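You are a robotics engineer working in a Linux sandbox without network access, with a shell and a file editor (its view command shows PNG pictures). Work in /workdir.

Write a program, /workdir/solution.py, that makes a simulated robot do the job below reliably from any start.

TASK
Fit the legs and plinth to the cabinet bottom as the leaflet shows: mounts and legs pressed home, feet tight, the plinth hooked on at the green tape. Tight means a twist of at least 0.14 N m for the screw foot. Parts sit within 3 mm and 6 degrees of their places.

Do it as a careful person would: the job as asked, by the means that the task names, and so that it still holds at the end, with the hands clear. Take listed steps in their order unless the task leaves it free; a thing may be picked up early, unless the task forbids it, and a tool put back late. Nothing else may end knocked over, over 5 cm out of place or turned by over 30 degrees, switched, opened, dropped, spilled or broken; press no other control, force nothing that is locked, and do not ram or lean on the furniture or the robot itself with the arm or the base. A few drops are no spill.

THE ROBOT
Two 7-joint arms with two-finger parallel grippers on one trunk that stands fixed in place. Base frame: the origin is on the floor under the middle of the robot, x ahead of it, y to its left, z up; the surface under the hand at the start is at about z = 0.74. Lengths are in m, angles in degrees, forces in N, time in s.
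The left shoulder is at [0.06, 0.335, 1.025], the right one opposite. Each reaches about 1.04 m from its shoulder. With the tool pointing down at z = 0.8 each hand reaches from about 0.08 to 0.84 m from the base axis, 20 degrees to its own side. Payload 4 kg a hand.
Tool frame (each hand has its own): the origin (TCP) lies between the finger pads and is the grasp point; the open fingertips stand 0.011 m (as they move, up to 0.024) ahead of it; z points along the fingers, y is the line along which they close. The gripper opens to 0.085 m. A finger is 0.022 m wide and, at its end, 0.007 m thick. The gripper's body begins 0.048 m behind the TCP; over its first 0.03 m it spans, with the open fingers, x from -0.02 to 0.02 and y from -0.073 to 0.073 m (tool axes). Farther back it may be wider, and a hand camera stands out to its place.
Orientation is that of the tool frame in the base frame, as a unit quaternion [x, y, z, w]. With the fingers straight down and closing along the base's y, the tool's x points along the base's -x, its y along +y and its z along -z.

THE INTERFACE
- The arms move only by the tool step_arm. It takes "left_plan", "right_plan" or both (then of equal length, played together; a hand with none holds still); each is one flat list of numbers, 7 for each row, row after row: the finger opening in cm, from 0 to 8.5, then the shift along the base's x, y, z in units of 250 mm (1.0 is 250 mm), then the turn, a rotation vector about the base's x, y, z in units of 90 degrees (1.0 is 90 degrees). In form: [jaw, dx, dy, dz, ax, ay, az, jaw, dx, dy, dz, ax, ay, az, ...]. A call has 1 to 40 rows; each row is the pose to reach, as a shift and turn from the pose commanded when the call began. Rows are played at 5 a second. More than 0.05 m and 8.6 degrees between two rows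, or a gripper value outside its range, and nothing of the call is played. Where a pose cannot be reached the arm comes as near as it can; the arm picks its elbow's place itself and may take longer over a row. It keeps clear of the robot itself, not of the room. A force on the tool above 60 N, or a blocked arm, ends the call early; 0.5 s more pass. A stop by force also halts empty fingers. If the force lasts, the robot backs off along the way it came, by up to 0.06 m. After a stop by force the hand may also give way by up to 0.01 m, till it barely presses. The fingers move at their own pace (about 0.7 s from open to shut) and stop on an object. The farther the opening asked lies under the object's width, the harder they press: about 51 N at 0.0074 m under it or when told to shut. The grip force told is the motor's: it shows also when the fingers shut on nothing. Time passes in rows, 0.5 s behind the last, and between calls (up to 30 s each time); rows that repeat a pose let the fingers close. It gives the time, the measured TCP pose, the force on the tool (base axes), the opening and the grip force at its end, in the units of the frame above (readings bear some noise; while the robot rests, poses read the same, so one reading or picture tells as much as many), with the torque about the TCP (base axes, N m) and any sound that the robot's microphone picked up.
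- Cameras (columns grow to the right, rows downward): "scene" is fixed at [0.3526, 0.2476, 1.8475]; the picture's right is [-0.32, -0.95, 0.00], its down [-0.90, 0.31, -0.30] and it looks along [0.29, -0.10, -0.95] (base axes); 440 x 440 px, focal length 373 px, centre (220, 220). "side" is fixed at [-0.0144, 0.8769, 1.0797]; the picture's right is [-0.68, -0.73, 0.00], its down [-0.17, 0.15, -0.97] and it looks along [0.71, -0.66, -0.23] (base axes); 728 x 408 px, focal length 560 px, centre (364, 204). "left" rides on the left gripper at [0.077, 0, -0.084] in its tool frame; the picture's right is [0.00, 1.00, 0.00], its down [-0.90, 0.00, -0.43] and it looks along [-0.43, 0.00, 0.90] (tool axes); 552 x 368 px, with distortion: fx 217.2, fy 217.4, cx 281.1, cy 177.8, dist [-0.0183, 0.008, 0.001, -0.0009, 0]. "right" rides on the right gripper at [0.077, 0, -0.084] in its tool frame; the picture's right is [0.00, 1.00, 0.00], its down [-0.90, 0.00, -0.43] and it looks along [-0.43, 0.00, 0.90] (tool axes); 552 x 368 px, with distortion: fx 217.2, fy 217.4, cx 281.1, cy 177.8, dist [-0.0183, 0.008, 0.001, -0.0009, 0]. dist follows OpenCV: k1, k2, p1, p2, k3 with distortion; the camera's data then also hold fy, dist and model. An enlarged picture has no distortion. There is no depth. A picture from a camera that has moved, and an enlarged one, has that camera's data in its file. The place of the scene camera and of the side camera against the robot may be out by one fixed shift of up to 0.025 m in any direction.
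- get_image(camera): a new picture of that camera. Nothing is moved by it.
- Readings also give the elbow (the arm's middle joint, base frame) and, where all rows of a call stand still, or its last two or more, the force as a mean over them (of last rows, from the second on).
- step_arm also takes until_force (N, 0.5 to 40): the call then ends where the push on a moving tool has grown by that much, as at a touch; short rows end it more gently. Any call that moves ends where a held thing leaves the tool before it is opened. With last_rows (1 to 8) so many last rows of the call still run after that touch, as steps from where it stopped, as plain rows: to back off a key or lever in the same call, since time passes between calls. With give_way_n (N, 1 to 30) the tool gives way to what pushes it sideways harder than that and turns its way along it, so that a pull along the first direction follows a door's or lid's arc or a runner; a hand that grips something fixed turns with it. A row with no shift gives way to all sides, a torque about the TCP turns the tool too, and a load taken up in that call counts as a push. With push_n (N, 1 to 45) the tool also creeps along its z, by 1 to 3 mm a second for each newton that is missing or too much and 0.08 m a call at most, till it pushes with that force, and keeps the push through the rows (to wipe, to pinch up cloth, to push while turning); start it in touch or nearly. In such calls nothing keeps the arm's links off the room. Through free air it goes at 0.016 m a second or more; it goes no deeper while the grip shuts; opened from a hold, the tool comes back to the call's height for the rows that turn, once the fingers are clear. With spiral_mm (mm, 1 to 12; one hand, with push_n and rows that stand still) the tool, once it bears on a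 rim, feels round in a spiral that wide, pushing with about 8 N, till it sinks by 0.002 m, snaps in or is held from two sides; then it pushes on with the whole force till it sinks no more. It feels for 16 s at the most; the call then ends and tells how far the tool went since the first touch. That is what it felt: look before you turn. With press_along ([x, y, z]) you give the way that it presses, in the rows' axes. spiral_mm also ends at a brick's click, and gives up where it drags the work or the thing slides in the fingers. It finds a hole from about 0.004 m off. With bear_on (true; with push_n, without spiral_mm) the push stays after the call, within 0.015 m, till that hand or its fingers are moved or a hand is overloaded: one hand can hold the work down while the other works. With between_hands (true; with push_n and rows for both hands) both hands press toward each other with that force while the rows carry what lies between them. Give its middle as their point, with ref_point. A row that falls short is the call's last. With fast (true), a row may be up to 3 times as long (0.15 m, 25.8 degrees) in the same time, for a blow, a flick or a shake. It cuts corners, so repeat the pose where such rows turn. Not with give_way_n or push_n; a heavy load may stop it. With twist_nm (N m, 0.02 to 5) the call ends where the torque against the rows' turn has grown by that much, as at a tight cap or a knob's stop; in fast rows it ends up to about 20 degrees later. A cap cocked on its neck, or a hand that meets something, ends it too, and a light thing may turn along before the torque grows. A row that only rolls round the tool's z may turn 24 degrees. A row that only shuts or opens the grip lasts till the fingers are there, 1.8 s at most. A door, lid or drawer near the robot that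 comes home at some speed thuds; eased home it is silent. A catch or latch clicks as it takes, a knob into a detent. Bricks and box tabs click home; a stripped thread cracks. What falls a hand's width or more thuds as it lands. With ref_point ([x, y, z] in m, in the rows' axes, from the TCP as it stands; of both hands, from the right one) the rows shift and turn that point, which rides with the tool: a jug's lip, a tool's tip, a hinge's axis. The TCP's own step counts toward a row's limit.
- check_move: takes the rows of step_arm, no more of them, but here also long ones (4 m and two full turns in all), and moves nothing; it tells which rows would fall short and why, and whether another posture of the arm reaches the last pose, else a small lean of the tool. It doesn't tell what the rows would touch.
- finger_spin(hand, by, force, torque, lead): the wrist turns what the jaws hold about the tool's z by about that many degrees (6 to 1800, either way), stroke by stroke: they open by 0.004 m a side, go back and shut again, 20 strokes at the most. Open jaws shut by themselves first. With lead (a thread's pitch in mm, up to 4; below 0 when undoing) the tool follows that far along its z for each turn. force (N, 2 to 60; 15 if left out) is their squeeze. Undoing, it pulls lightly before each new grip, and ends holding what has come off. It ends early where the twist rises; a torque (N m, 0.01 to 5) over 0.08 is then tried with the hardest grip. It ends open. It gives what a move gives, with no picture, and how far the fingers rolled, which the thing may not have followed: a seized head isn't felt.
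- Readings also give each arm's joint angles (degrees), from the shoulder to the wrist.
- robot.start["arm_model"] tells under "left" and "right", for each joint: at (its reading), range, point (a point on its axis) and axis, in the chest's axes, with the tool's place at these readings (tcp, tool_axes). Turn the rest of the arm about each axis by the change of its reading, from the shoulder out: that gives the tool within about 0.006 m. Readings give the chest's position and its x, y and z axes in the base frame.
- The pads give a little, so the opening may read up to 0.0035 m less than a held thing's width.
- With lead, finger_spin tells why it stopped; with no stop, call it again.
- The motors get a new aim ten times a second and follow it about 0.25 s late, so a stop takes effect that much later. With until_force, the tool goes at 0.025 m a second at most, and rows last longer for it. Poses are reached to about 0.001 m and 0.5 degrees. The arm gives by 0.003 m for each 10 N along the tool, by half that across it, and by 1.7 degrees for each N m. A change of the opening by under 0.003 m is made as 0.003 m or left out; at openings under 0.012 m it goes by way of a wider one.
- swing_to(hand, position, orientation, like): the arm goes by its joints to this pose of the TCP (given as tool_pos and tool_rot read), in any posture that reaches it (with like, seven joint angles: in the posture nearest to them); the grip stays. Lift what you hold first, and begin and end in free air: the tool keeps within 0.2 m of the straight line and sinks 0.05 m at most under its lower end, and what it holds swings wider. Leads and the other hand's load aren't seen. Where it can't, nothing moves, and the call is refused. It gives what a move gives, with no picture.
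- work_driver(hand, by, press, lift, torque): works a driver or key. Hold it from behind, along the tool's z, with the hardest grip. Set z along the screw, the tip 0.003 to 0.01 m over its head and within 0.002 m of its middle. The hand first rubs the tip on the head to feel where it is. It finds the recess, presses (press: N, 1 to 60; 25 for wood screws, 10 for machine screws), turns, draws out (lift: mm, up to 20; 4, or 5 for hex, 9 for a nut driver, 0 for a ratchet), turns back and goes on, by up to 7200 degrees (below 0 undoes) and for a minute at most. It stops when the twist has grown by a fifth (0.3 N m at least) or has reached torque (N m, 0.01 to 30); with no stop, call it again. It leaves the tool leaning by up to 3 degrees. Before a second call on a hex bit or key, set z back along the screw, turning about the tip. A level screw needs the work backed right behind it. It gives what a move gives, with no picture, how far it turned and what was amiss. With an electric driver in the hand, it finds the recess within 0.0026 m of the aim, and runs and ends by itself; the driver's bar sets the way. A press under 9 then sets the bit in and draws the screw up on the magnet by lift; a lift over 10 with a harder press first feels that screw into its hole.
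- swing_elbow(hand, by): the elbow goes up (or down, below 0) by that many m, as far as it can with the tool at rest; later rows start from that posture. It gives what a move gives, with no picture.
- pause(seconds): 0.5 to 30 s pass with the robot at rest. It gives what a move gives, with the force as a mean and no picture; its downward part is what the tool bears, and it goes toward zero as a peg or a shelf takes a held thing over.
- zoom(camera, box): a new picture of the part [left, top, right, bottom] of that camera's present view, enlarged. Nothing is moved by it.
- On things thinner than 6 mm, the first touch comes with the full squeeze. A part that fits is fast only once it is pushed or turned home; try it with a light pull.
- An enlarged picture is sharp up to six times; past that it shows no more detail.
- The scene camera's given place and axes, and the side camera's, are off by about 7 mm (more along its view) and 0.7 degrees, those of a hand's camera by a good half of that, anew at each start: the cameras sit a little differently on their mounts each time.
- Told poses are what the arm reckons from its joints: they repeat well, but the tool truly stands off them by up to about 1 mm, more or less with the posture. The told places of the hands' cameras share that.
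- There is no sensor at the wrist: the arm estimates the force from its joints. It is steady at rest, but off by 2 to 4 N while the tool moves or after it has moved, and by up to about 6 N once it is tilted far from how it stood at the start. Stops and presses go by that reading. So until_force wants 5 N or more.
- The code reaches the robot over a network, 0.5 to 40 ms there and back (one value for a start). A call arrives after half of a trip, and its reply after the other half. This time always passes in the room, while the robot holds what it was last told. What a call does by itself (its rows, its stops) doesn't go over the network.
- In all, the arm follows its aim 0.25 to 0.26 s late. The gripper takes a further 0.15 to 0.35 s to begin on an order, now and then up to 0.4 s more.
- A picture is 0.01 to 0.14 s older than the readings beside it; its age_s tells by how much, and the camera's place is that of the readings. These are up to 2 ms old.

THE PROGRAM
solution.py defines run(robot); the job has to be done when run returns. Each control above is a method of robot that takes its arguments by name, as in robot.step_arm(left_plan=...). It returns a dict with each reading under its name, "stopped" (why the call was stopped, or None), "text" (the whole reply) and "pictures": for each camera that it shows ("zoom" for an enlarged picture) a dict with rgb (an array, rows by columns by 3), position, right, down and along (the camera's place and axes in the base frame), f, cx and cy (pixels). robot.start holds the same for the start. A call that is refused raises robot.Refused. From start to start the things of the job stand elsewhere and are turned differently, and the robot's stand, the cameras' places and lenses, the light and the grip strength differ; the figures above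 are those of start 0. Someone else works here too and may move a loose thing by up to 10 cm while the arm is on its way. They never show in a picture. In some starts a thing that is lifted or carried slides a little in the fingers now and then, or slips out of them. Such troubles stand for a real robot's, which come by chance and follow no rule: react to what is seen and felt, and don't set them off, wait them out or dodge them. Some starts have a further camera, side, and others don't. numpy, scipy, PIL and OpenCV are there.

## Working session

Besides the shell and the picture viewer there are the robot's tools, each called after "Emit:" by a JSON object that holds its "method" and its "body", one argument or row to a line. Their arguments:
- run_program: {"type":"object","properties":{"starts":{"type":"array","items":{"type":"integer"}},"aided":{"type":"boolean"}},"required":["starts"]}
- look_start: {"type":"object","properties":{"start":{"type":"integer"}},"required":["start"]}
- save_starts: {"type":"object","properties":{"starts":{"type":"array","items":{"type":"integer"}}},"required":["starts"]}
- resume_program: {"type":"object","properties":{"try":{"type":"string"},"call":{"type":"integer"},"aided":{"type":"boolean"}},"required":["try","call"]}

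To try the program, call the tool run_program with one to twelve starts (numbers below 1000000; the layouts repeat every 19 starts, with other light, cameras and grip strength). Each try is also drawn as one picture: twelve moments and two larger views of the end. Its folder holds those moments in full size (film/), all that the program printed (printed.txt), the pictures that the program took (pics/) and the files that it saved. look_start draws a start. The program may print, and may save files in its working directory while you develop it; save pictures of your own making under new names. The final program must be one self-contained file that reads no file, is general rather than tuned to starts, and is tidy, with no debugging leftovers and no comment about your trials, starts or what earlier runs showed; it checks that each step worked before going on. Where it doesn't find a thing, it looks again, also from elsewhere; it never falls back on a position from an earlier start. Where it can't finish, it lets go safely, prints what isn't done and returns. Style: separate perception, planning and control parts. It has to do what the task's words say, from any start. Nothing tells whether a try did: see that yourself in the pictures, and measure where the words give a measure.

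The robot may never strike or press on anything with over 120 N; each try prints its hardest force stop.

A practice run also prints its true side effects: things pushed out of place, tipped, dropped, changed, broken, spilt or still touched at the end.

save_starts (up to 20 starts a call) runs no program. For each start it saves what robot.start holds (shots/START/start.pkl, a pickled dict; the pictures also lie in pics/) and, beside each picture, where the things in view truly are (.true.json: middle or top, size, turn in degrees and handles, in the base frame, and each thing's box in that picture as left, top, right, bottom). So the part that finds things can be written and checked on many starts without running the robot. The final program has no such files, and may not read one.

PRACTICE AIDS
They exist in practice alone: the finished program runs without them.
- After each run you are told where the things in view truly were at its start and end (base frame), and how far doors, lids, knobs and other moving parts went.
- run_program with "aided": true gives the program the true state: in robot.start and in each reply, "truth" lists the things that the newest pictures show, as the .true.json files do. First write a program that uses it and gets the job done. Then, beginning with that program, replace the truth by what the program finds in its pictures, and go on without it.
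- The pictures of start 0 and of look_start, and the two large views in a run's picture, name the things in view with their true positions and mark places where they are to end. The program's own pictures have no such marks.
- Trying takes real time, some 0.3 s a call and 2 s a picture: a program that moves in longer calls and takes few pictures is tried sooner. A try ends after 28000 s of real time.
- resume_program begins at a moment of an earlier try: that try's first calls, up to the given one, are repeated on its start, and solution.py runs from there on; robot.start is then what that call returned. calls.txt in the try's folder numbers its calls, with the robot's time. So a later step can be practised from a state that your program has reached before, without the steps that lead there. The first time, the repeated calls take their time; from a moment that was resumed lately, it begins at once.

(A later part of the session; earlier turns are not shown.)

```bash
cd /workdir; cat src/25_outline.py src/30_finding.py
```

```text
def ramp(value, low, high):
    return np.clip((value - low) / (high - low), 0, 1)


def warmth(colour):
    return np.log((colour[..., 0] + 6) / (colour[..., 2] + 6))


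def greyness(colour):
    """How much a colour is that of the dark grey parts, from 0 to 1."""
    green = np.log((colour[..., 1] + 6) / (colour[..., ::2].mean(axis=-1) + 6))
    return (ramp(warmth(colour), 0.42, 0.2) * ramp(warmth(colour), -0.55, -0.38)
            * ramp(colour.mean(axis=-1), 175, 145) * ramp(green, 0.22, 0.12))


def blueness(colour):
    return ramp(warmth(colour), -0.25, -0.5)


def grey_edge(inside, outside):
    whiter = ramp(outside.mean(axis=-1), 95, 130) * ramp(outside.mean(axis=-1) / (inside.mean(axis=-1) + 6), 1.3, 1.7)
    return greyness(inside) * np.maximum(ramp(warmth(outside) - warmth(inside), 0.12, 0.35), whiter)


def blue_edge(inside, outside):
    return ramp(warmth(inside), -0.1, -0.35) * ramp(warmth(outside) - warmth(inside), 0.15, 0.45) * (1 - blueness(outside))


def bright_edge(inside, outside):
    return ramp(inside[..., 2], 100, 150) * ramp(inside[..., 2] / (outside[..., 2] + 6), 1.1, 1.35)


def outline(view, pieces, pose, count=140):
    """Points on the silhouette of convex pieces (own frame), with outward normals in the picture."""
    hulls = []
    for vertices in pieces:
        pixels = view.project(apply(pose, vertices))
        order = hull_of(pixels)
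        step = np.roll(pixels[order], -1, axis=0) - pixels[order]
        hulls.append((vertices[order], pixels[order], step, unit(step[:, ::-1] * [1, -1])))
    spacing = sum(np.linalg.norm(hull[2], axis=1).sum() for hull in hulls) / count
    points, normals = [], []
    for index, (corners, _, step, normal) in enumerate(hulls):
        lengths = np.concatenate([[0], np.cumsum(np.linalg.norm(step, axis=1))])
        stations = np.interp(np.arange(spacing / 2, lengths[-1], spacing), lengths, np.arange(len(lengths)))
        side = np.minimum(stations.astype(int), len(step) - 1)
        own = corners[side] + (stations - side)[:, None] * (np.roll(corners, -1, axis=0) - corners)[side]
        pixels, free = view.project(apply(pose, own)), np.ones(len(own), bool)
        for other, (_, starts, _, outward) in enumerate(hulls):
            if other != index:
                free &= (pixels @ outward.T - np.sum(starts * outward, axis=1)).max(axis=1) > 1.0
        points.append(own[free])
        normals.append(normal[side][free])
    return np.vstack(points), np.vstack(normals)


def find_edges(view, pixels, normals, reach, edge_test):
    """For each pixel, how far along its normal the best edge lies, and how clear that edge is."""
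    offsets = np.arange(-reach - 5, reach + 6)
    profile = view.sample(view.colours, pixels[:, None] + offsets[:, None] * normals[:, None])
    inside = (profile[:, :-10] + profile[:, 1:-9] + profile[:, 2:-8]) / 3
    outside = (profile[:, 10:] + profile[:, 9:-1] + profile[:, 8:-2]) / 3
    change = np.linalg.norm(profile[:, 7:-3] - profile[:, 3:-7], axis=2)
    clarity = edge_test(inside, outside) * ramp(change, 3, 18)
    best = np.argmax(clarity * np.sqrt(change) * (1 - 0.5 * (offsets[5:-5] / reach) ** 2), axis=1)
    rows = np.arange(len(pixels))
    window = profile[rows[:, None], best[:, None] + np.arange(1, 10)]
    slope = np.einsum("nkc,nc->nk", np.diff(window, axis=1), unit(outside[rows, best] - inside[rows, best]))
    weight = np.maximum(slope - 0.25 * slope.max(axis=1, keepdims=True), 0) + 1e-9
    return offsets[5:-5][best] + weight @ np.arange(-3.5, 4) / weight.sum(axis=1), clarity[rows, best]


@dataclass
class Fit:
    pose: np.ndarray
    support: float
    seen: float


def fit_outline(views, pieces, edge_test, pose, spread, reach, axes=np.eye(3)):
    """Move a shape until its silhouette lies on the edges in the pictures.

    spread tells how far the pose may be off: three shifts and three turns (degrees) in the
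    given axes, about the shape's middle. Edges are first sought within reach (metres).
    support is the share of the unhidden outline that lies on an edge, seen the unhidden share.
    """
    spread = np.concatenate([spread[:3], np.radians(spread[3:])]) + 1e-6
    basis = np.kron(np.eye(2), axes)
    stiffness = basis @ np.diag(1 / spread ** 2) @ basis.T
    middle = np.vstack(pieces).mean(axis=0)
    travelled, support, seen = np.zeros(6), 0.0, 0.0
    for share in (1, 1, 0.6, 0.6, 0.35, 0.35, 0.2, 0.1, 0.05):
        normal_matrix, pull = stiffness.copy(), -stiffness @ travelled
        centre, tally = apply(pose, middle), np.zeros(3)
        for view in views:
            own, normals = outline(view, pieces, pose)
            points, scale = apply(pose, own), view.pixels_per_metre(centre)
            pixels = view.project(points)
            usable = view.shows(pixels)
            tally += [0, usable.sum(), len(usable)]
            if usable.sum() < 5:
                continue
            points, pixels, normals = points[usable], pixels[usable], normals[usable]
            span = int(np.clip(share * reach * scale, 3, 70))
            offsets, clarity = find_edges(view, pixels, normals, span, edge_test)
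            gradient = np.column_stack([np.sum((view.project(points + 1e-5 * axis) - pixels) * normals, axis=1) / 1e-5
                                        for axis in np.eye(3)])
            jacobian = np.hstack([gradient, np.cross(points - centre, gradient)])
            weights = clarity / (1 + (offsets / (0.35 * span)) ** 2) ** (1 if share > 0.5 else 2) / (1 + 0.05 * span) ** 2
            normal_matrix += jacobian.T @ (jacobian * weights[:, None])
            pull += jacobian.T @ (weights * offsets)
            tally[0] += np.sum((clarity > 0.25) & (abs(offsets) < max(1.5, 0.0006 * scale)))
        step = np.linalg.solve(normal_matrix, pull)
        travelled += step
        pose = shifted(turned(pose, nudge(step)[:3, :3], centre), step[:3])
        support, seen = tally[0] / max(tally[1], 1), tally[1] / max(tally[2], 1)
    return Fit(pose, support, seen)


def fingertip_landmarks(view, opening):
    """The two fingertips as landmarks for calibrate; the picture must show them against the panel."""
    tool = view.told @ inverse(CAMERA_IN_TOOL)
    pose = tool
    for reach, border in ((0.012, 0.0), (0.002, 0.0005)):
        view.hidden[:] = 0
        view.hide(linkage_pieces(opening), pose, border)
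        fit = fit_outline([view], pad_pieces(opening), grey_edge, pose, [0.006] * 3 + [0.3] * 3, reach)
        pose = fit.pose
    if fit.support < 0.7:
        return []
    tips = np.array([[0, side * opening / 2, fingertip(opening) - 0.005] for side in (-1, 1)])
    return list(zip(apply(inverse(CAMERA_IN_TOOL), tips), apply(inverse(view.pose) @ pose, tips)))
COLOUR = {MOUNT: greyness, LEG: greyness, FOOT: greyness, CLIP: blueness}
EDGE = {MOUNT: grey_edge, LEG: grey_edge, FOOT: grey_edge, CLIP: blue_edge, PLINTH: bright_edge}


def stitch(pictures, scale):
    """One large picture from a whole view (the first) and enlarged parts of it, with their exposure evened out."""
    whole = pictures[0]
    height, width = np.shape(whole["rgb"])[:2]
    large = dict(whole, f=whole["f"] * scale, cx=whole["cx"] * scale, cy=whole["cy"] * scale)
    canvas = None
    for picture in pictures:
        ratio = large["f"] / picture["f"]
        shift = [large[key] - 0.5 - ratio * (picture[key] - 0.5) for key in ("cx", "cy")]
        source = np.dstack([picture["rgb"], np.ones(np.shape(picture["rgb"])[:2])]).astype(np.float32)
        layer = cv2.warpAffine(source, np.column_stack([ratio * np.eye(2), shift]), (width * scale, height * scale))
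        inside = layer[..., 3] > 0.3
        colours = layer[inside][:, :3] / layer[inside][:, 3:]
        if canvas is None:
            canvas = layer[..., :3].copy()
        canvas[inside] = colours * canvas[inside].mean(axis=0, dtype=float) / colours.mean(axis=0, dtype=float)
    return dict(large, rgb=canvas)


def hide_parts(view, parts, border=0.002):
    for part in parts:
        view.hide([solid.vertices for solid in part.kind.solids], part.pose, border)


def disc(radius):
    return cv2.getStructuringElement(cv2.MORPH_ELLIPSE, (2 * int(radius) + 1,) * 2)


def patches(mask, opening, least_area):
    """Outlines of the patches of a mask that are wider than twice the opening and large enough (pixels)."""
    mask = cv2.morphologyEx(mask.astype(np.uint8), cv2.MORPH_OPEN, disc(opening))
    contours = cv2.findContours(mask, cv2.RETR_EXTERNAL, cv2.CHAIN_APPROX_SIMPLE)[0]
    return [contour[:, 0] for contour in contours if cv2.contourArea(contour) > least_area]


def rectangle(view, patch, z):
    """(pose with x along its longer side, length, width) of the least rectangle round a patch at height z."""
    corners = cv2.boxPoints(cv2.minAreaRect(view.on_level(patch, z)[:, :2].astype(np.float32)))
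    across, along = sorted([corners[1] - corners[0], corners[2] - corners[1]], key=np.linalg.norm)
    return frame([*corners.mean(axis=0), z], turn(UP, heading(along))), np.linalg.norm(along), np.linalg.norm(across)


def is_green(colour):
    return (colour[..., 1] > 1.25 * colour[..., 0]) & (colour[..., 1] > 1.1 * colour[..., 2])


def tape_share(view, panel):
    """How much of the strip between the two front holes of a panel at this pose is green."""
    strip = [[x, HOLES[0][1] + y, 0] for x in np.linspace(-0.045, 0.045, 19) for y in np.linspace(-0.02, 0.02, 9)]
    return np.mean(is_green(view.sample(view.colours, view.project(apply(panel, strip)))))


def find_panel(view, z):
    """Pose of the panel's top at height z, with the green tape on its -y side; None if it is not seen."""
    whiteness, scale = cv2.blur(view.colours.min(axis=2), (3, 3)), view.scale_on(z)
    white = np.percentile(whiteness, 98.5)
    tape = cv2.dilate((is_green(view.colours) & (view.colours[..., 1] > 0.55 * white)).astype(np.uint8), disc(0.006 * scale))
    for share in (0.8, 0.7, 0.88, 0.6):
        for patch in patches((whiteness > share * white) | tape, 0.008 * scale, 0.04 * scale ** 2):
            pose, length, width = rectangle(view, patch, z)
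            pose = max((pose @ frame(rotation=turn(UP, angle)) for angle in (90, -90)), key=lambda p: tape_share(view, p))
            if np.allclose([width, length], 2 * PANEL.high[:2], rtol=0.1) and tape_share(view, pose) > 0.05:
                return track_panel(view, pose)
    return None


def track_panel(view, pose):
    """The panel's pose from its edges, if it lies close by the given one; else None."""
    fit = fit_outline([view], [PANEL_TOP], bright_edge, pose, [0.01, 0.01, 0, 0, 0, 3], 0.012)
    return fit.pose if fit.support > 0.6 else None


def panel_white(view, panel):
    return np.median(view.sample(view.colours, view.project(apply(panel, circle(0.1, 0)))))


def find_table(view, panel):
    """The part of the table top that the arms can reach: a block round the wood there."""
    scale, top = view.scale_on(panel[2, 3]), panel[2, 3] + PANEL.low[2]
    colours = cv2.blur(view.colours, (5, 5))
    wood = (warmth(colours) > 0.3) & (colours[..., 0] > 1.08 * colours[..., 1]) & (colours[..., 0] > 80)
    wood = wood & view.cover([WORK_AREA.vertices], frame(UP * panel[2, 3]))
    pixels = np.vstack(patches(wood, 0.012 * scale, 0.002 * scale ** 2)
                       + [view.project(apply(panel, PANEL_TOP)).astype(np.int32)])
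    return Block(view.on_level(pixels, top)[:, :2], 0, top)


def ground_under(point, panel):
    """Height of the panel or the table under a point."""
    on_panel = np.all(abs(apply(inverse(panel), point)[:2]) < PANEL.high[:2])
    return panel[2, 3] + (0 if on_panel else PANEL.low[2])


def headings(kind, rest):
    """The turns about the upright in which a part lying in this way looks different."""
    if kind.round and abs(rest[2, 2]) > 0.99:
        return [0]
    return {LEG: range(0, 180, 12), CLIP: range(0, 360, 15)}.get(kind, range(0, 360, 30))


def guesses(view, likeness, seed, kind, rest, panel):
    """(score, pose) of the part lying in one way over the seed pixel, for each heading, best first."""
    spot = view.on_level(seed, panel[2, 3])
    spot[2] = ground_under(spot, panel)
    scale = view.pixels_per_metre(spot)
    steps = np.linspace(-1, 1, 25) * scale * (0.048 if kind is LEG else 0.03)
    offsets = np.stack(np.meshgrid(steps, steps), axis=-1).reshape(-1, 1, 2)
    found = []
    for yaw in headings(kind, rest):
        pose = kind.resting(turn(UP, yaw) @ rest, spot)
        centre = apply(pose, np.vstack(kind.pieces).mean(axis=0))
        pose = shifted(pose, view.on_level(seed, centre[2]) - centre)
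        points, normals = outline(view, kind.pieces, pose, 60)
        pixels, gap = view.project(apply(pose, points)) + offsets, 0.0025 * scale * normals
        inside, outside = view.sample(likeness, pixels - gap), view.sample(likeness, pixels + gap)
        shown = view.shows(pixels)
        scores = (shown * inside * (1 - 0.7 * outside) + 0.4 * ~shown).mean(axis=1)
        scores *= np.mean(np.sum((pixels - seed) * normals, axis=2) > 0, axis=1) > 0.75
        moved = view.on_level(seed + offsets[scores.argmax(), 0], centre[2]) - view.on_level(seed, centre[2])
        found.append((scores.max(), shifted(pose, moved)))
    return sorted(found, key=lambda guess: -guess[0])


def fit_resting(views, kind, pose, reach):
    """Fit a part that lies on a level surface: it may be shifted and turned about the upright."""
    return fit_outline(views, kind.pieces, EDGE[kind], pose, [0.01, 0.01, 0.002 if kind is MOUNT else 0.0005, 0, 0, 10], reach)


def looks_plain(view, centre):
    """Whether the brightness is even round a point, as on a foot's disc and not on a mount's rim and hollow."""
    pixels = view.project(centre + np.vstack([circle(radius, 0) for radius in np.linspace(0.004, 0.018, 6)]))
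    shown = view.shows(pixels)
    if shown.sum() < 30:
        return True
    values, basis = view.sample(view.colours, pixels).mean(axis=1)[shown], np.column_stack([pixels, shown])[shown]
    rest = values - basis @ np.linalg.lstsq(basis, values, rcond=None)[0]
    return np.mean(abs(rest)) < 0.032 * np.median(values)


def identify(view, likeness, seed, choices, panel):
    """The part that best explains the picture at the seed pixel, or None. choices: (kind, rest) pairs."""
    tries = [(score, kind, pose) for kind, rest in choices
             for score, pose in guesses(view, likeness, seed, kind, rest, panel)[:2]]
    top = max(score for score, _, _ in tries)
    best, best_score = None, 0.6
    for score, kind, pose in tries:
        if score < max(0.4, 0.75 * top):
            continue
        fit = fit_resting([view], kind, pose, 0.006)
        score = fit.support * min(1, fit.seen / (0.75 if kind is LEG else 0.45)) * (1.05 if fit.pose[2, 2] > 0.99 else 1)
        if kind in (MOUNT, FOOT) and fit.pose[2, 2] > 0.8:
            score *= 1 if looks_plain(view, apply(fit.pose, kind.middle + 0.008 * UP)) == (kind is FOOT) else 0.65
        if score > best_score:
            best, best_score = Part(kind, fit.pose, score + 0.2 * fit.seen), score
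    return best


def find_parts(view, area, choices, panel):
    """All parts of one colour in an area of the picture; each is then hidden in the view."""
    likeness = COLOUR[choices[0][0]](view.colours).astype(np.float32)
    scale = view.scale_on(panel[2, 3])
    mask = cv2.morphologyEx((likeness > 0.5).astype(np.uint8), cv2.MORPH_CLOSE, disc(0.002 * scale)) & area
    if choices[0][0] is CLIP:
        mask = cv2.morphologyEx(mask, cv2.MORPH_CLOSE, disc(0.018 * scale))
    depth = cv2.distanceTransform(mask & (view.hidden == 0), cv2.DIST_L2, 3) / scale
    depth[depth > 0.045] = 0
    found = []
    for _ in range(40):
        row, column = np.unravel_index(depth.argmax(), depth.shape)
        if depth[row, column] < (0.009 if choices[0][0].round else 0.005):
            break
        part = identify(view, likeness, np.array([column, row], float), choices, panel)
        cv2.circle(depth, (int(column), int(row)), int(max(0.025, 1.5 * depth[row, column]) * scale), 0, -1)
        if part:
            found.append(part)
            hide_parts(view, [part], 0)
            depth[view.hidden > 0] = 0
    return found


def find_rack(view, mounts):
    """Pose of the top of the rack, from its row of mounts and empty holes; None if there is none."""
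    places = np.array([mount.pose[:3, 3] for mount in mounts]).reshape(-1, 3)
    yaws, best, best_score = np.arange(0, 360, 1.0), None, 0.5
    for place, first in itertools.product(places, (0, 1)):
        holes = place + (np.arange(4) - first)[:, None] * RACK_PITCH * turn(UP, yaws)[:, None, :, 0]
        hole, wood = (view.sample(view.colours, view.project(holes[:, :, None] + circle(radius, 0, 12)))[..., 0]
                      for radius in (0.003, 0.015))
        nearest = np.linalg.norm((holes[:, :, None] - places)[..., :2], axis=-1).min(axis=-1)
        scores = np.minimum(hole.mean(axis=-1) / (np.percentile(wood, 25, axis=-1) + 1), nearest / 0.015)
        scores = np.where(scores.max(axis=1) < 0.75, scores.mean(axis=1), 1)
        if scores.min() < best_score:
            best_score = scores.min()
            best = frame(holes[scores.argmin()].mean(axis=0), turn(UP, yaws[scores.argmin()]))
    return best


def find_plinth(view, area, panel):
    """The plinth in its stand, from its bright top edge; its hooks face the panel. None if not seen."""
    scale, white = view.scale_on(panel[2, 3]), panel_white(view, panel)
    bottom = panel[2, 3] + PANEL.low[2] - PLINTH_STAND.low[2]
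    bright = (view.colours[..., 0] > 0.85 * white) & (view.colours[..., 2] > 0.68 * white) & (view.hidden == 0)
    best = None
    for patch in patches(bright & (cv2.dilate(area, disc(0.08 * scale)) > 0), 0.003 * scale, 0.002 * scale ** 2):
        top, length, _ = rectangle(view, patch, bottom + BOARD.high[2])
        if 0.2 < length < 0.33:
            fit = fit_resting([view], PLINTH, shifted(top, -BOARD.high[2] * UP), 0.02)
            if fit.support > (best.support if best else 0.6):
                facing = (panel[:3, 3] - fit.pose[:3, 3]) @ fit.pose[:3, 1] > 0
                best = Part(PLINTH, fit.pose @ frame(rotation=turn(UP, 0 if facing else 180)), fit.support)
    return best


def find_signs(view, area, panel, least_width):
    """Blocks over the pale things on the table, such as the leaflet; each is then hidden in the view."""
    scale, table = view.scale_on(panel[2, 3]), panel[2, 3] + PANEL.low[2]
    pale = (abs(warmth(view.colours)) < 0.33) & (view.colours.mean(axis=2) > 0.45 * panel_white(view, panel))
    pale = cv2.morphologyEx((pale & (view.hidden == 0)).astype(np.uint8), cv2.MORPH_CLOSE, disc(0.003 * scale))
    pale &= area & (1 - cv2.dilate(view.cover([PANEL.vertices], panel), disc(0.006 * scale)))
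    signs = []
    for patch in patches(pale, 0.003 * scale, 0.0012 * scale ** 2):
        corners = view.on_level(patch, table)[:, :2].astype(np.float32)
        width = min(cv2.minAreaRect(corners)[1])
        if width > least_width and cv2.contourArea(corners) > 0.7 * cv2.contourArea(corners[hull_of(corners)]):
            signs.append(Block(cv2.approxPolyDP(corners[hull_of(corners)], 0.004, True)[:, 0], table, table + 0.03 + 1.2 * width))
            cv2.fillConvexPoly(view.hidden, patch[hull_of(patch)], 1)
    return signs


def seam_clarity(view, pose):
    """How far a dark ring stands out of the noise where the thread of a leg at this pose would end."""
    radius, length = LEG.solids[0].radius, LEG.solids[0].top
    depths = np.arange(0.005, 0.034, 0.0001)
    rim = turn(UP, heading(apply(inverse(pose), view.eye)) + np.linspace(-65, 65, 60)) @ (radius * X)
    pixels = view.project(apply(pose, rim[:, None] + (length - depths)[:, None] * UP))
    usable = view.shows(pixels).all(axis=1)
    if usable.sum() < 20:
        return 0.0
    values = np.log(view.sample(view.colours, pixels[usable]).mean(axis=2) + 5).mean(axis=0)
    dips = gaussian_filter1d(values, 10) - gaussian_filter1d(values, 1.5)
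    near = abs(depths - THREAD_LENGTH) < 0.002
    return dips[near].max() / (dips[~near][10:-10].std() + 3e-4)


def reversed_leg(pose):
    return pose @ turned(np.eye(4), turn(X, 180), LEG.middle)


def refind(view, part, panel):
    """The part as it lies at or close by its known place, turned as little as may be; None if it is not there."""
    kind = part.kind
    if kind is PLINTH:
        fit = fit_resting([view], kind, part.pose, 0.008)
        return Part(kind, fit.pose, fit.support) if fit.support > 0.6 and fit.seen > 0.15 else None
    rests = [rest for rest in kind.rests if abs(angle_between(rest[:, 2], UP) - angle_between(part.pose[:3, 2], UP)) < 35]
    likeness = COLOUR[kind](view.colours).astype(np.float32)
    found = identify(view, likeness, view.project(part.middle), [(kind, rest) for rest in rests or kind.rests], panel)
    if found and kind.round:
        axis = found.pose[:3, 2] * (np.sign(found.pose[:3, 2] @ part.pose[:3, 2]) if kind is LEG else 1)
        rotation = alignment(part.pose[:3, 2], axis) @ part.pose[:3, :3]
        found.pose = frame(found.middle - rotation @ kind.middle, rotation)
    return found


def find_held(view, kind, grasp):
    """A held part's pose in the tool frame, starting from where it is believed to be; None if it is not seen."""
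    tool, best = view.told @ inverse(CAMERA_IN_TOOL), None
    for pitch, play, reach in ((0, 0.05, 0.003), (0, 6, 0.015), (-15, 6, 0.015), (15, 6, 0.015), (-35, 6, 0.015), (35, 6, 0.015)):
        start = tool @ turned(grasp, turn(Y, pitch), 0.01 * UP)
        spread = [0.004, 0.0005, 0.004, 0.2, play, 3 if kind is CLIP else 0.2]
        fit = fit_outline([view], kind.pieces, EDGE[kind], start, spread, reach, tool[:3, :3])
        if fit.seen > 0.1 and fit.support > (best.support + 0.1 if best else 0.55):
            best = fit
        if best and best.support > 0.85:
            break
    return inverse(tool) @ best.pose if best else None
```

```bash
cd /workdir; cat src/35_bench.py src/40_kinematics.py src/45_planner.py
```

```text
class Bench:
    """What is known of the table: the panel, the parts fitted to it, the loose parts and the fixtures."""

    def __init__(self, panel):
        self.panel = panel
        self.fitted = {}
        self.loose = []
        self.signs = []
        self.table = self.rack = self.stand = None

    def seat(self, kind, hole):
        return self.panel @ frame(HOLES[hole]) @ SEATS[kind]

    def record(self, kind, hole, pose=None):
        """Note a part as being on the panel: on its seat, or at the pose where it was measured."""
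        self.fitted[kind, hole] = inverse(self.panel) @ (self.seat(kind, hole) if pose is None else pose)

    def part_at(self, kind, hole):
        return Part(kind, self.panel @ self.fitted[kind, hole])

    def parts(self, without=None, but_hole=None):
        """All known parts, save one loose part or those at one hole."""
        fitted = [self.part_at(kind, hole) for kind, hole in self.fitted if hole != but_hole or kind is PLINTH]
        return [part for part in self.loose if part is not without] + fitted

    def surfaces(self):
        return [(TABLE, self.panel), (PANEL, self.panel)]

    def things(self, without=None, but_hole=None):
        """(solid, pose) of all that stands on the table or the panel, save one loose part or those at one hole."""
        solids = [(solid, part.pose) for part in self.parts(without, but_hole) for solid in part.kind.solids]
        solids += [(solid, pose) for solid, pose in ((RACK, self.rack), (PLINTH_STAND, self.stand)) if pose is not None]
        return solids + [(sign, np.eye(4)) for sign in self.signs]

    def missing(self, *kinds):
        return sum(kind.count for kind in kinds) - sum(part.kind in kinds for part in self.parts())

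    def station(self, hole):
        """Points round a hole, and round the top of what stands in it."""
        top = max([0] + [self.part_at(*place).vertices[:, 2].max() - self.panel[2, 3] for place in self.fitted if place[1] == hole])
        return apply(self.panel, HOLES[hole] + np.vstack([circle(0.018, top, 12), circle(0.02, 0, 4)]))

    def survey(self, view):
        """Find the panel and everything loose afresh in a view of the whole table.

        A part that was known and is now seen nowhere is taken to lie hidden where it was.
        """
        panel = find_panel(view, self.panel[2, 3])
        panel = track_panel(view, self.panel) if panel is None else panel
        if panel is None:
            raise Trouble("the panel is not seen")
        earlier, self.panel, self.loose = self.loose, panel, []
        self.table = find_table(view, panel)
        area = view.over(self.table)
        hide_parts(view, self.parts())
        self.signs = find_signs(view, area, panel, 0.1)
        plinth = find_plinth(view, area, panel) if self.missing(PLINTH) else None
        if plinth:
            self.loose.append(plinth)
            self.stand = plinth.pose
            view.hide([BOARD.vertices], plinth.pose, 0)
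        self.gather(view)
        rack = find_rack(view, [part for part in self.loose if part.kind is MOUNT])
        self.rack = self.rack if rack is None else rack
        self.signs += find_signs(view, area, panel, 0)
        for part in earlier:
            if self.missing(part.kind) and all(np.linalg.norm(part.middle - new.middle) > 0.03 for new in self.loose):
                self.loose.append(part)

    def gather(self, view):
        """Add the missing small parts that a view shows, trying first the ways in which parts are laid out."""
        area = view.over(self.table)
        view.hidden |= 1 - cv2.erode(area, disc(2))
        for family, ways in itertools.product(((CLIP,), (MOUNT, LEG, FOOT)), ("laid_out", "rests")):
            choices = [(kind, rest) for kind in family if self.missing(kind) for rest in getattr(kind, ways)]
            hidden = view.hidden.copy()
            found = find_parts(view, area, choices, self.panel) if choices else []
            view.hidden = hidden
            for part in sorted(found, key=lambda part: -part.support):
                if self.missing(part.kind):
                    self.loose.append(part)
                    hide_parts(view, [part], 0)

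    def sight(self, view, hole):
        """Shift the panel to where a close view shows one hole or what stands in it; False if that is not seen."""
        pieces = [apply(self.fitted[kind, hole], piece) for kind in (MOUNT, LEG, FOOT) if (kind, hole) in self.fitted
                  for piece in kind.pieces]
        if pieces:
            clips = [self.part_at(CLIP, hole)] if (CLIP, hole) in self.fitted else []
            hide_parts(view, self.parts(but_hole=hole) + clips)
            fit = fit_outline([view], pieces, grey_edge, self.panel, [0.005, 0.005, 0, 0, 0, 0], 0.008)
            seen = fit.pose if fit.support > 0.6 and fit.seen > 0.2 else None
        else:
            pixel = dict(match_holes(view, self.panel, 0.02)).get(hole)
            seen = None if pixel is None else shifted(
                self.panel, view.on_level(pixel, self.panel[2, 3]) - apply(self.panel, HOLES[hole]))
        if seen is not None:
            self.panel = seen
        return seen is not None
# ======================================================================================
# Planning
# ======================================================================================

class ArmModel:
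    """Kinematics of one arm: where its joints put the tool, and which poses it reaches well."""

    SWIVELS = np.array([-45, -20, 0, 20, 45])

    def __init__(self, model, chest):
        points = apply(chest, np.array(model["point"]))
        axes = unit(np.array(model["axis"]) @ chest[:3, :3].T)
        tool = chest @ frame(model["tcp"], Rotation.from_matrix(np.array(model["tool_axes"]).T).as_matrix())
        for joint in reversed(range(7)):
            undo = turned(np.eye(4), turn(axes[joint], -model["at"][joint]), points[joint])
            points[joint + 1:] = apply(undo, points[joint + 1:])
            axes[joint + 1:] = axes[joint + 1:] @ undo[:3, :3].T
            tool = undo @ tool
        self.points, self.axes, self.tool = points, axes, tool
        self.limits = np.array(model["range"])
        self.signs = np.sign([axis[1 if joint % 2 else 2] for joint, axis in enumerate(axes)])
        self.shoulder = np.array([points[0, 0], points[0, 1], points[1, 2]])
        self.upper, self.fore = points[3, 2] - points[1, 2], points[5, 2] - points[3, 2]
        self.hand = tool[2, 3] - points[5, 2]
        self.outward = np.sign(self.shoulder[1])

    def forward(self, joints):
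        """Tool poses and the places of the seven joints, for a stack of joint angles."""
        pose, places = frame(np.zeros((len(joints), 3))), []
        for joint in range(7):
            places.append(apply(pose, self.points[joint]))
            pose = pose @ turned(np.eye(4), turn(self.axes[joint], joints[:, joint]), self.points[joint])
        return pose @ self.tool, np.stack(places, axis=1)

    def postures(self, poses):
        """Approximate joint angles (poses x options x 7) and how strained each option is."""
        wrist = poses[:, :3, 3] - self.hand * poses[:, :3, 2] - self.shoulder
        span = np.linalg.norm(wrist, axis=1)
        length = np.clip(span, 0.2, self.upper + self.fore - 1e-4)
        along = unit(wrist)
        above = unit(UP - along * along[:, 2:])
        foot = (self.upper ** 2 - self.fore ** 2 + length ** 2) / (2 * length)
        rise = np.sqrt(np.maximum(self.upper ** 2 - foot ** 2, 0))
        options, strains = [], []
        for swivel in self.SWIVELS:
            side = np.cos(np.radians(swivel)) * above + np.sin(np.radians(swivel)) * np.cross(above, along)
            elbow = along * foot[:, None] + side * rise[:, None]
            q1, q2 = heading(elbow), angle_between(elbow, UP)
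            base = turn(UP, q1) @ turn(Y, q2)
            forearm = np.einsum("nji,nj->ni", base, along * length[:, None] - elbow)
            q3, q4 = heading(forearm), angle_between(forearm, UP)
            base = base @ turn(UP, q3) @ turn(Y, q4)
            rest = np.swapaxes(base, 1, 2) @ poses[:, :3, :3] @ self.tool[:3, :3].T
            q5, q6 = heading(rest[:, :, 2]), angle_between(rest[:, :, 2], UP)
            q7 = np.degrees(np.arctan2(rest[:, 2, 1], -rest[:, 2, 0]))
            for wrist_angles in ((q5, q6, q7), (q5 + 180, -q6, q7 + 180)):
                joints = wrapped(np.column_stack([q1, q2, q3, q4, *wrist_angles]) * self.signs)
                options.append(joints)
                strains.append(self._strain(joints, span) + 0.3 * ((swivel * self.outward - 10) / 45) ** 2)
        return np.stack(options, axis=1), np.stack(strains, axis=1)

    def _strain(self, joints, span):
        room = np.minimum(joints - self.limits[:, 0], self.limits[:, 1] - joints)
        room[:, 3] = self.limits[3, 1] - joints[:, 3]
        slack = self.upper + self.fore - span
        strain = np.sum(np.maximum(1 - room / [30, 20, 30, 12, 70, 15, 45], 0) ** 2, axis=1)
        strain += 1.5 * np.maximum(1 - slack / 0.05, 0) ** 2 + 0.3 * np.maximum(1 - abs(joints[:, 5]) / 20, 0)
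        strain += 0.3 * (joints[:, 4] / 120) ** 2
        return np.where((room.min(axis=1) > 4) & (slack > 0.004), strain, np.inf)

    def strain(self, poses):
        """The least strain with which each pose is reached; infinite where it is not."""
        return self.postures(poses)[1].min(axis=1)

    def refine(self, joints, pose):
        """Joint angles near the given ones that put the tool exactly at the pose."""
        joints = joints.copy()
        for _ in range(6):
            tools = self.forward(joints + np.vstack([np.zeros(7), 0.1 * np.eye(7)]))[0]
            spin = np.radians(rotation_vector(tools[:, :3, :3] @ pose[:3, :3].T))
            errors = np.column_stack([tools[:, :3, 3] - pose[:3, 3], 0.3 * spin])
            jacobian = (errors[1:] - errors[0]).T / 0.1
            joints -= jacobian.T @ np.linalg.solve(jacobian @ jacobian.T + 2e-8 * np.eye(6), errors[0])
        return np.clip(joints, self.limits[:, 0], self.limits[:, 1])

    def ranked_postures(self, pose, now):
        """Joint angles for one pose, the easiest to take from the present ones first."""
        options, strains = self.postures(pose[None])
        cost = strains[0] + abs(options[0] - now).max(axis=1) / 250
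        return [self.refine(options[0, i], pose) for i in np.argsort(cost)[:4] if np.isfinite(cost[i])]
DOWN = turn(Y, 180)
JAW_PLAYS = (0.016, 0.008)
STANDOFF = 0.07
GREATEST_LEAN = 76
REGRASP_COST = 1.5
STROKE_STEP = 7.5


def leaning(azimuth, lean, roll=0):
    """Tool rotation that leans off straight down toward an azimuth; with no roll the camera is on top."""
    return turn(UP, azimuth) @ turn(Y, -lean) @ turn(UP, 180 + roll) @ DOWN


def backed(tool, distance):
    return tool @ frame(-distance * UP)


def clearance(tools, spheres, solids):
    """For each tool pose, the least gap (at most 0.05) between spheres riding on it and the solids."""
    least = np.full(len(tools), 0.05)
    if not len(tools):
        return least
    centres, radii = apply(tools, spheres[:, :3]), spheres[:, 3]
    low, high = centres.min(axis=0) - radii[:, None] - 0.05, centres.max(axis=0) + radii[:, None] + 0.05
    for solid, pose in solids:
        corners = apply(pose, solid.vertices)
        near = np.all((high > corners.min(axis=0)) & (low < corners.max(axis=0)), axis=1)
        if near.any():
            gaps = solid.distance((centres[:, near] - pose[:3, 3]) @ pose[:3, :3]) - radii[near]
            least = np.minimum(least, gaps.min(axis=1))
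    return least


def skin_spheres(kind, pose=np.eye(4)):
    return np.column_stack([apply(pose, kind.skin), np.zeros(len(kind.skin))])


@functools.lru_cache(maxsize=None)
def grasps(kind):
    """The ways to pinch a part: tool poses in its frame, its width in each, and how poor each hold is."""
    found = []
    for hold in kind.holds:
        tip, spheres = fingertip(hold.width), hand_spheres(hold.width + min(JAW_PLAYS))
        line = np.array([[hold.centre, 0, z] for z in np.arange(hold.heights[0] + 0.0005, hold.heights[1], 0.001)])
        bites = (0.004, 0.008, 0.0115, 0.018) + ((0.0015,) if kind is LEG else ())
        for spin, pitch, station, bite in itertools.product(hold.spins, range(-180, 180, 15), hold.stations, bites):
            rotation = turn(UP, spin) @ turn(Y, pitch) @ DOWN
            tool = frame([hold.centre, 0, station] - (tip - bite) * rotation[:, 2], rotation)
            x, _, z = apply(inverse(tool), line).T
            contact = 0.001 * np.sum(ramp(np.minimum(0.011 - abs(x), np.minimum(tip - z, z - tip + 0.0375)), 0, 0.006))
            eye = apply(tool, CAMERA_IN_TOOL[:3, 3])
            if contact > 0.004 and (kind.distance(apply(tool, spheres[:, :3])) - spheres[:, 3]).min() > 0.0025:
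                cost = 1.5 * max(1 - contact / min(0.025, np.ptp(hold.heights)), 0) + 0.003 * abs(wrapped(2 * spin) % 180)
                if kind is LEG:
                    cost += 3 * abs(station - kind.middle[2]) + 1.5 * ramp(np.linalg.norm(eye[:2]), 0.07, 0.03)
                found.append((tool, hold.width, cost + 2 * (bite < 0.002)))
    return tuple(np.array(column) for column in zip(*found))


def jaw_play(bench, tools, width):
    """For each pose, how much wider than a part the fingers can open over the table and panel; 0 if not at all."""
    play = np.zeros(len(tools))
    for amount in sorted(JAW_PLAYS):
        spheres = np.vstack([hand_spheres(width + amount), hand_spheres(width)[:2]])
        play[clearance(tools, spheres, bench.surfaces()) > 0.1 * amount] = amount
    return play


def crowding(bench, tools, width, without):
    """Cost of the hand standing at each pose and of leaving it backward; infinite where it would touch."""
    lean = angle_between(tools[:, :3, 2], -UP)
    able = np.nonzero(lean < GREATEST_LEAN)[0]
    play = jaw_play(bench, tools[able], width)
    able, play = able[play > 0], play[play > 0]
    spheres, things = hand_spheres(width + max(JAW_PLAYS)), bench.things(without)
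    gaps = np.min([clearance(backed(tools[able], back), spheres, things) for back in (0, 0.025, 0.05)], axis=0)
    cost = np.full(len(tools), np.inf)
    cost[able] = np.where(gaps > 0.001, 2 * ramp(gaps, 0.014, 0) ** 2 + 0.7 * (play < max(JAW_PLAYS)), np.inf)
    return cost + 0.4 * (lean / 45) ** 2 + 1.5 * ramp(lean, 50, 75)


def reaching(arm, tools, rise, cost):
    """The given costs plus the arm's strain at each pose and above it."""
    able = np.nonzero(np.isfinite(cost))[0]
    total = np.full(len(tools), np.inf)
    if len(able):
        total[able] = cost[able] + np.maximum(arm.strain(tools[able]), arm.strain(shifted(tools[able], rise * UP)))
    return total


def grasp_table(bench, arms, part, pose, rise=0.06, fine=False):
    """For each arm and grasp of a part at a pose: the least cost, and the tool pose that has it."""
    own, widths, poorness = grasps(part.kind)
    spins = frame(rotation=turn(UP, np.arange(0, 360, 5))) if fine and part.kind.round else part.kind.symmetries
    tools = pose @ spins @ own[:, None]
    cost = np.empty(tools.shape[:2])
    for width in np.unique(widths):
        chosen = tools[widths == width]
        cost[widths == width] = crowding(bench, chosen.reshape(-1, 4, 4), width, part).reshape(chosen.shape[:2])
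    costs = np.array([reaching(arm, tools.reshape(-1, 4, 4), rise, cost.ravel()).reshape(cost.shape) for arm in arms])
    return costs.min(axis=2) + poorness / 2, tools[np.arange(len(own)), costs.argmin(axis=2)]


def staging_poses(bench, part):
    """Free places on the panel where a part can be put down, to be taken up anew."""
    kind, poses = part.kind, []
    for (x, y), rest in itertools.product(((-0.07, 0), (0, -0.06), (0, 0.06)), kind.rests):
        if rest[2, 2] < 0.99 and kind is not LEG and part.pose[2, 2] > -0.3:
            continue
        for yaw in [0] if kind.round and abs(rest[2, 2]) > 0.99 else range(0, 360, 45):
            pose = kind.resting(turn(UP, yaw) @ rest, apply(bench.panel, [x, y, 0]))
            if clearance(pose[None], skin_spheres(kind), bench.things(part))[0] > 0.015:
                poses.append(pose)
    return poses if kind is not PLINTH else []


@dataclass
class Move:
    """One hand takes a part at the tool pose pick and brings it to the pose destination."""
    cost: float
    arm: int
    pick: np.ndarray
    width: float
    destination: np.ndarray
    final: bool


def rank_parts(bench, arms, kind, goal):
    """The loose parts of a kind, those that are easiest to bring to the goal first."""
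    def effort(part):
        start = grasp_table(bench, arms, part, part.pose)[0]
        end = grasp_table(bench, arms, part, goal, ENTRY[kind] + 0.03)[0]
        return min((start + end).min(), start.min() + 3 * REGRASP_COST)

    return sorted((part for part in bench.loose if part.kind is kind), key=effort)


def plan_move(bench, arms, part, goal):
    """The next move that brings a part toward its goal, by way of up to two places where it is taken anew."""
    start, picks = grasp_table(bench, arms, part, part.pose, fine=True)
    end = grasp_table(bench, arms, part, goal, ENTRY[part.kind] + 0.03)[0]
    routes = [(start + end, goal)]
    stages = staging_poses(bench, part) if (start + end).min() > 2 * REGRASP_COST else []
    if stages:
        tables = np.array([grasp_table(bench, arms, part, stage)[0] for stage in stages])
        onward = (tables + end).min(axis=(1, 2))
        between = (tables[:, None] + tables).min(axis=(2, 3))
        onward = np.minimum(onward, (between + REGRASP_COST + onward).min(axis=1))
        routes += [(start + table + REGRASP_COST + rest, stage) for table, rest, stage in zip(tables, onward, stages)]
    costs, destination = min(routes, key=lambda route: route[0].min())
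    arm, grasp = np.unravel_index(costs.argmin(), costs.shape)
    if not np.isfinite(costs.min()):
        raise Trouble(f"there is no way to take the {part.kind.name} to its place")
    return Move(costs.min(), arm, picks[arm, grasp], grasps(part.kind)[1][grasp], destination, destination is goal)


def plan_release(bench, arm, load, goal, rise):
    """(cost, tool pose) with which the hand best brings its load to the goal."""
    tools = goal @ load.kind.symmetries @ inverse(load.grasp)
    costs = reaching(arm, tools, rise, crowding(bench, tools, load.width, None))
    return costs.min(), tools[costs.argmin()]


def camera_on(point, rotations, distance, upward):
    """Tool poses that show a point from a distance, above the picture's middle by the slope upward."""
    cameras = rotations @ CAMERA_IN_TOOL[:3, :3]
    return frame(point - distance * cameras @ unit([0, -upward, 1]), cameras) @ inverse(CAMERA_IN_TOOL)


def plan_looks(bench, arms, point, distance, across=UP * 0):
    """(arm, tool pose) for looks at a point from clearly different sides, the best first.

    Rays are kept steep and, if a direction across is given, square to it.
    """
    rotations = np.array([leaning(azimuth, lean, roll) for azimuth in range(-120, 121, 20)
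                          for lean in (0, 15, 30, 45, 60) for roll in (0, 90, 180, 270)])
    tools = camera_on(point, rotations, distance, 0.15)
    rays = unit(point - apply(tools, CAMERA_IN_TOOL[:3, 3]))
    cost = (angle_between(rays, -UP) / 50) ** 2 + 5 * (rays @ across) ** 2
    cost[clearance(tools, hand_spheres(0.085), bench.things() + bench.surfaces()) < 0.025] = np.inf
    costs = np.array([reaching(arm, tools, 0.02, cost) + 0.5 * abs(point[1] - arm.shoulder[1]) for arm in arms])
    while np.isfinite(costs.min()):
        arm, index = np.unravel_index(costs.argmin(), costs.shape)
        yield arm, tools[index]
        costs[:, angle_between(rays, rays[index]) < 20] = np.inf


def plan_calibration(bench, arm):
    """Tool poses that show the panel's holes from several sides, and one that shows the fingertips against it."""
    target = apply(bench.panel, [-0.05, 0.09 * arm.outward - 0.03, 0])
    rotations = np.array([leaning(heading(target - arm.shoulder), lean, roll * arm.outward)
                          for lean, roll in ((20, 180), (10, -90), (10, 0), (10, 90))])
    tools = camera_on(target, rotations, 0.34, 0.25)
    tools[:, 2, 3] = np.maximum(tools[:, 2, 3], bench.panel[2, 3] + 0.19)
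    rotations = np.array([leaning(heading(bench.panel[:3, 0]), lean, roll) for lean in (0, 15) for roll in (0, 180)])
    near = camera_on(apply(bench.panel, [-0.02, 0.04 * arm.outward, 0]), rotations, 0.24, -0.24)
    return [tool for tool in tools if np.isfinite(arm.strain(tool[None])[0])], near[arm.strain(near).argmin()]


def search_spots(bench, eye):
    """Spots on the table to look at for parts, first those that the plinth hides from an eye."""
    spots = []
    for plinth in (part for part in bench.loose if part.kind is PLINTH):
        away = -np.sign(apply(inverse(plinth.pose), eye)[1])
        spots += list(apply(plinth.pose, [[x, 0.07 * away, 0] for x in (0.06, -0.06)]))
    grid = [[x, y, PANEL.low[2]] for y in (-0.33, -0.55, 0, 0.33, 0.55) for x in (-0.12, 0.12)]
    return spots + list(apply(bench.panel, grid))


def plan_hover(bench, arm, load, tool, target, hole):
    """A pose near above the tool pose from which the camera sees the target points past the fingers and the load."""
    entry = ENTRY[load.kind]
    tools = shifted(tool, [[x, y, entry + z] for x, y, _ in [(0, 0, 0), *circle(0.03, 0, 8), *circle(0.055, 0, 8)]
                           for z in (0.03, 0.055)])
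    eye, marks = CAMERA_IN_TOOL[:3, 3], apply(inverse(tools), target)
    rays = eye + np.linspace(0.15, 0.95, 40)[:, None, None, None] * (marks - eye)
    fingers = hand_spheres(load.width)
    fingers = fingers[fingers[:, 0] < 0.03]
    gaps = np.minimum((np.linalg.norm(rays[..., None, :] - fingers[:, :3], axis=-1) - fingers[:, 3]).min(axis=-1),
                      load.kind.distance(apply(inverse(load.grasp), rays)))
    for solid, pose in bench.things(but_hole=hole):
        gaps = np.minimum(gaps, solid.distance(apply(inverse(pose) @ tools, rays)))
    local = apply(inverse(CAMERA_IN_TOOL), marks)
    shown = (gaps.min(axis=0) > 0.003) & np.all(abs(local[..., :2]) < local[..., 2:] * [1.1, 0.72], axis=-1)
    cost = 6 * (1 - shown.mean(axis=1)) + 5 * np.linalg.norm(tools[:, :3, 3] - tool[:3, 3], axis=1)
    spheres = np.vstack([hand_spheres(load.width), skin_spheres(load.kind, load.grasp)])
    cost += 4 * ramp(clearance(tools, spheres, bench.things() + bench.surfaces()), 0.02, 0.005) ** 2
    return tools[(cost + np.minimum(arm.strain(tools), 20)).argmin()]


def plan_press(bench, arms, hole, top, opening):
    """(arm, tool pose) in which the fingertips rest on a point from above."""
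    rotations = np.array([leaning(azimuth, lean, roll) for azimuth in range(-60, 61, 20)
                          for lean in (0, 10, 20, 30, 40) for roll in (0, 180)])
    corners = -0.006 * np.clip(10 * rotations[:, 2:, 0], -1, 1) * rotations[:, :, 0]
    tools = backed(frame(top + 0.005 * UP - corners, rotations), fingertip(opening) - 0.005)
    gaps = clearance(tools, hand_spheres(opening), bench.things(but_hole=hole))
    cost = np.where(gaps > 0.005, (angle_between(tools[:, :3, 2], -UP) / 30) ** 2, np.inf)
    costs = np.array([reaching(arm, tools, 0.04, cost) for arm in arms])
    if not np.isfinite(costs.min()):
        raise Trouble("the part cannot be reached to press it home")
    arm, index = np.unravel_index(costs.argmin(), costs.shape)
    return arm, tools[index]


def plan_strokes(bench, arms, hole):
    """(arm, tool poses) of clockwise strokes about the upright through the disc of a foot, the best first."""
    plans, centre = [], apply(bench.part_at(FOOT, hole).pose, FOOT.holds[0].stations[0] * UP)
    for (index, arm), lean in itertools.product(enumerate(arms), (0, 12, 24, 36)):
        rotations = np.array([leaning(heading(centre - arm.shoulder) + angle, lean) for angle in np.arange(90, -91, -STROKE_STEP)])
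        tools = backed(frame(centre, rotations), 0.008)
        gaps = clearance(tools, hand_spheres(0.075), bench.things(but_hole=hole))
        costs = reaching(arm, tools, 0.03, np.where(gaps > 0.005, 0.4 * (lean / 45) ** 2, np.inf))
        for rows in (16, 12, 8, 5):
            worst = np.lib.stride_tricks.sliding_window_view(costs, rows + 1).max(axis=1)
            plans.append((worst.min() + 16 / rows, index, tools[worst.argmin():worst.argmin() + rows + 1]))
    return [plan[1:] for plan in sorted(plans, key=lambda plan: plan[0]) if np.isfinite(plan[0])]


def along(waypoints, step, angle=7):
    """Poses along the straight ways between waypoints, no farther apart than a step and an angle."""
    poses = []
    for start, end in zip(waypoints, waypoints[1:]):
        count = np.max(np.divide(offset(start, end), (step, angle)))
        if count > 1e-6 or end is waypoints[-1]:
            poses.extend(blend(start, end, np.linspace(0, 1, int(count) + 2)[1:]))
    return np.array(poses)


def plan_paths(bench, arm, joints, start, end, spheres):
    """Lists of waypoints from one tool pose to another that keep the spheres clear, the lowest first."""
    solids = bench.things() + bench.surfaces()
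    ends = np.array([start, end])
    end_gaps = clearance(ends, spheres, solids) - 0.003
    fractions = np.linspace(0, 1, 7)
    courses = [blend(start, end, fractions)]
    for posture in arm.ranked_postures(end, joints)[:1]:
        rotations = arm.forward(joints + fractions[1:-1, None] * (posture - joints))[0][:, :3, :3]
        courses.append(frame(courses[0][:, :3, 3], [start[:3, :3], *rotations, end[:3, :3]]))
        if abs(posture[6] - joints[6]) > 150:
            courses.reverse()
    top = max(start[2, 3], end[2, 3])
    for height, pull in sorted(itertools.product((0, top, *(top + np.array([0.03, 0.07, 0.12, 0.2]))), (0, 0.1, 0.2)),
                               key=lambda way: max(way[0], top - 0.01) + way[1]):
        for course in courses:
            middle = shifted(course, np.outer(np.maximum(height - course[:, 2, 3], 0), UP)
                             - np.outer(pull * np.sin(np.pi * fractions), X))
            poses = along([start, *middle, end], 0.015, 5)
            away = np.linalg.norm(poses[:, None, :3, 3] - ends[:, :3, 3], axis=2)
            margin = np.minimum(0.025, (end_gaps + 0.15 * away).min(axis=1))
            if np.all(clearance(poses, spheres, solids) >= margin) and np.isfinite(arm.strain(poses[away[:, 0] > 0.05])).all():
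                yield [*middle, end]


def plan_aloft(arm, pose):
    """A pose turned like the given one, high over the near table edge, where the arm can change its posture."""
    y = np.clip(pose[1, 3] * arm.outward, 0.1, 0.6) * arm.outward
    poses = frame([[x, y, z] for x in (0.4, 0.48, 0.56) for z in (1.06, 1.12)], pose[:3, :3])
    return poses[arm.strain(poses).argmin()]
```

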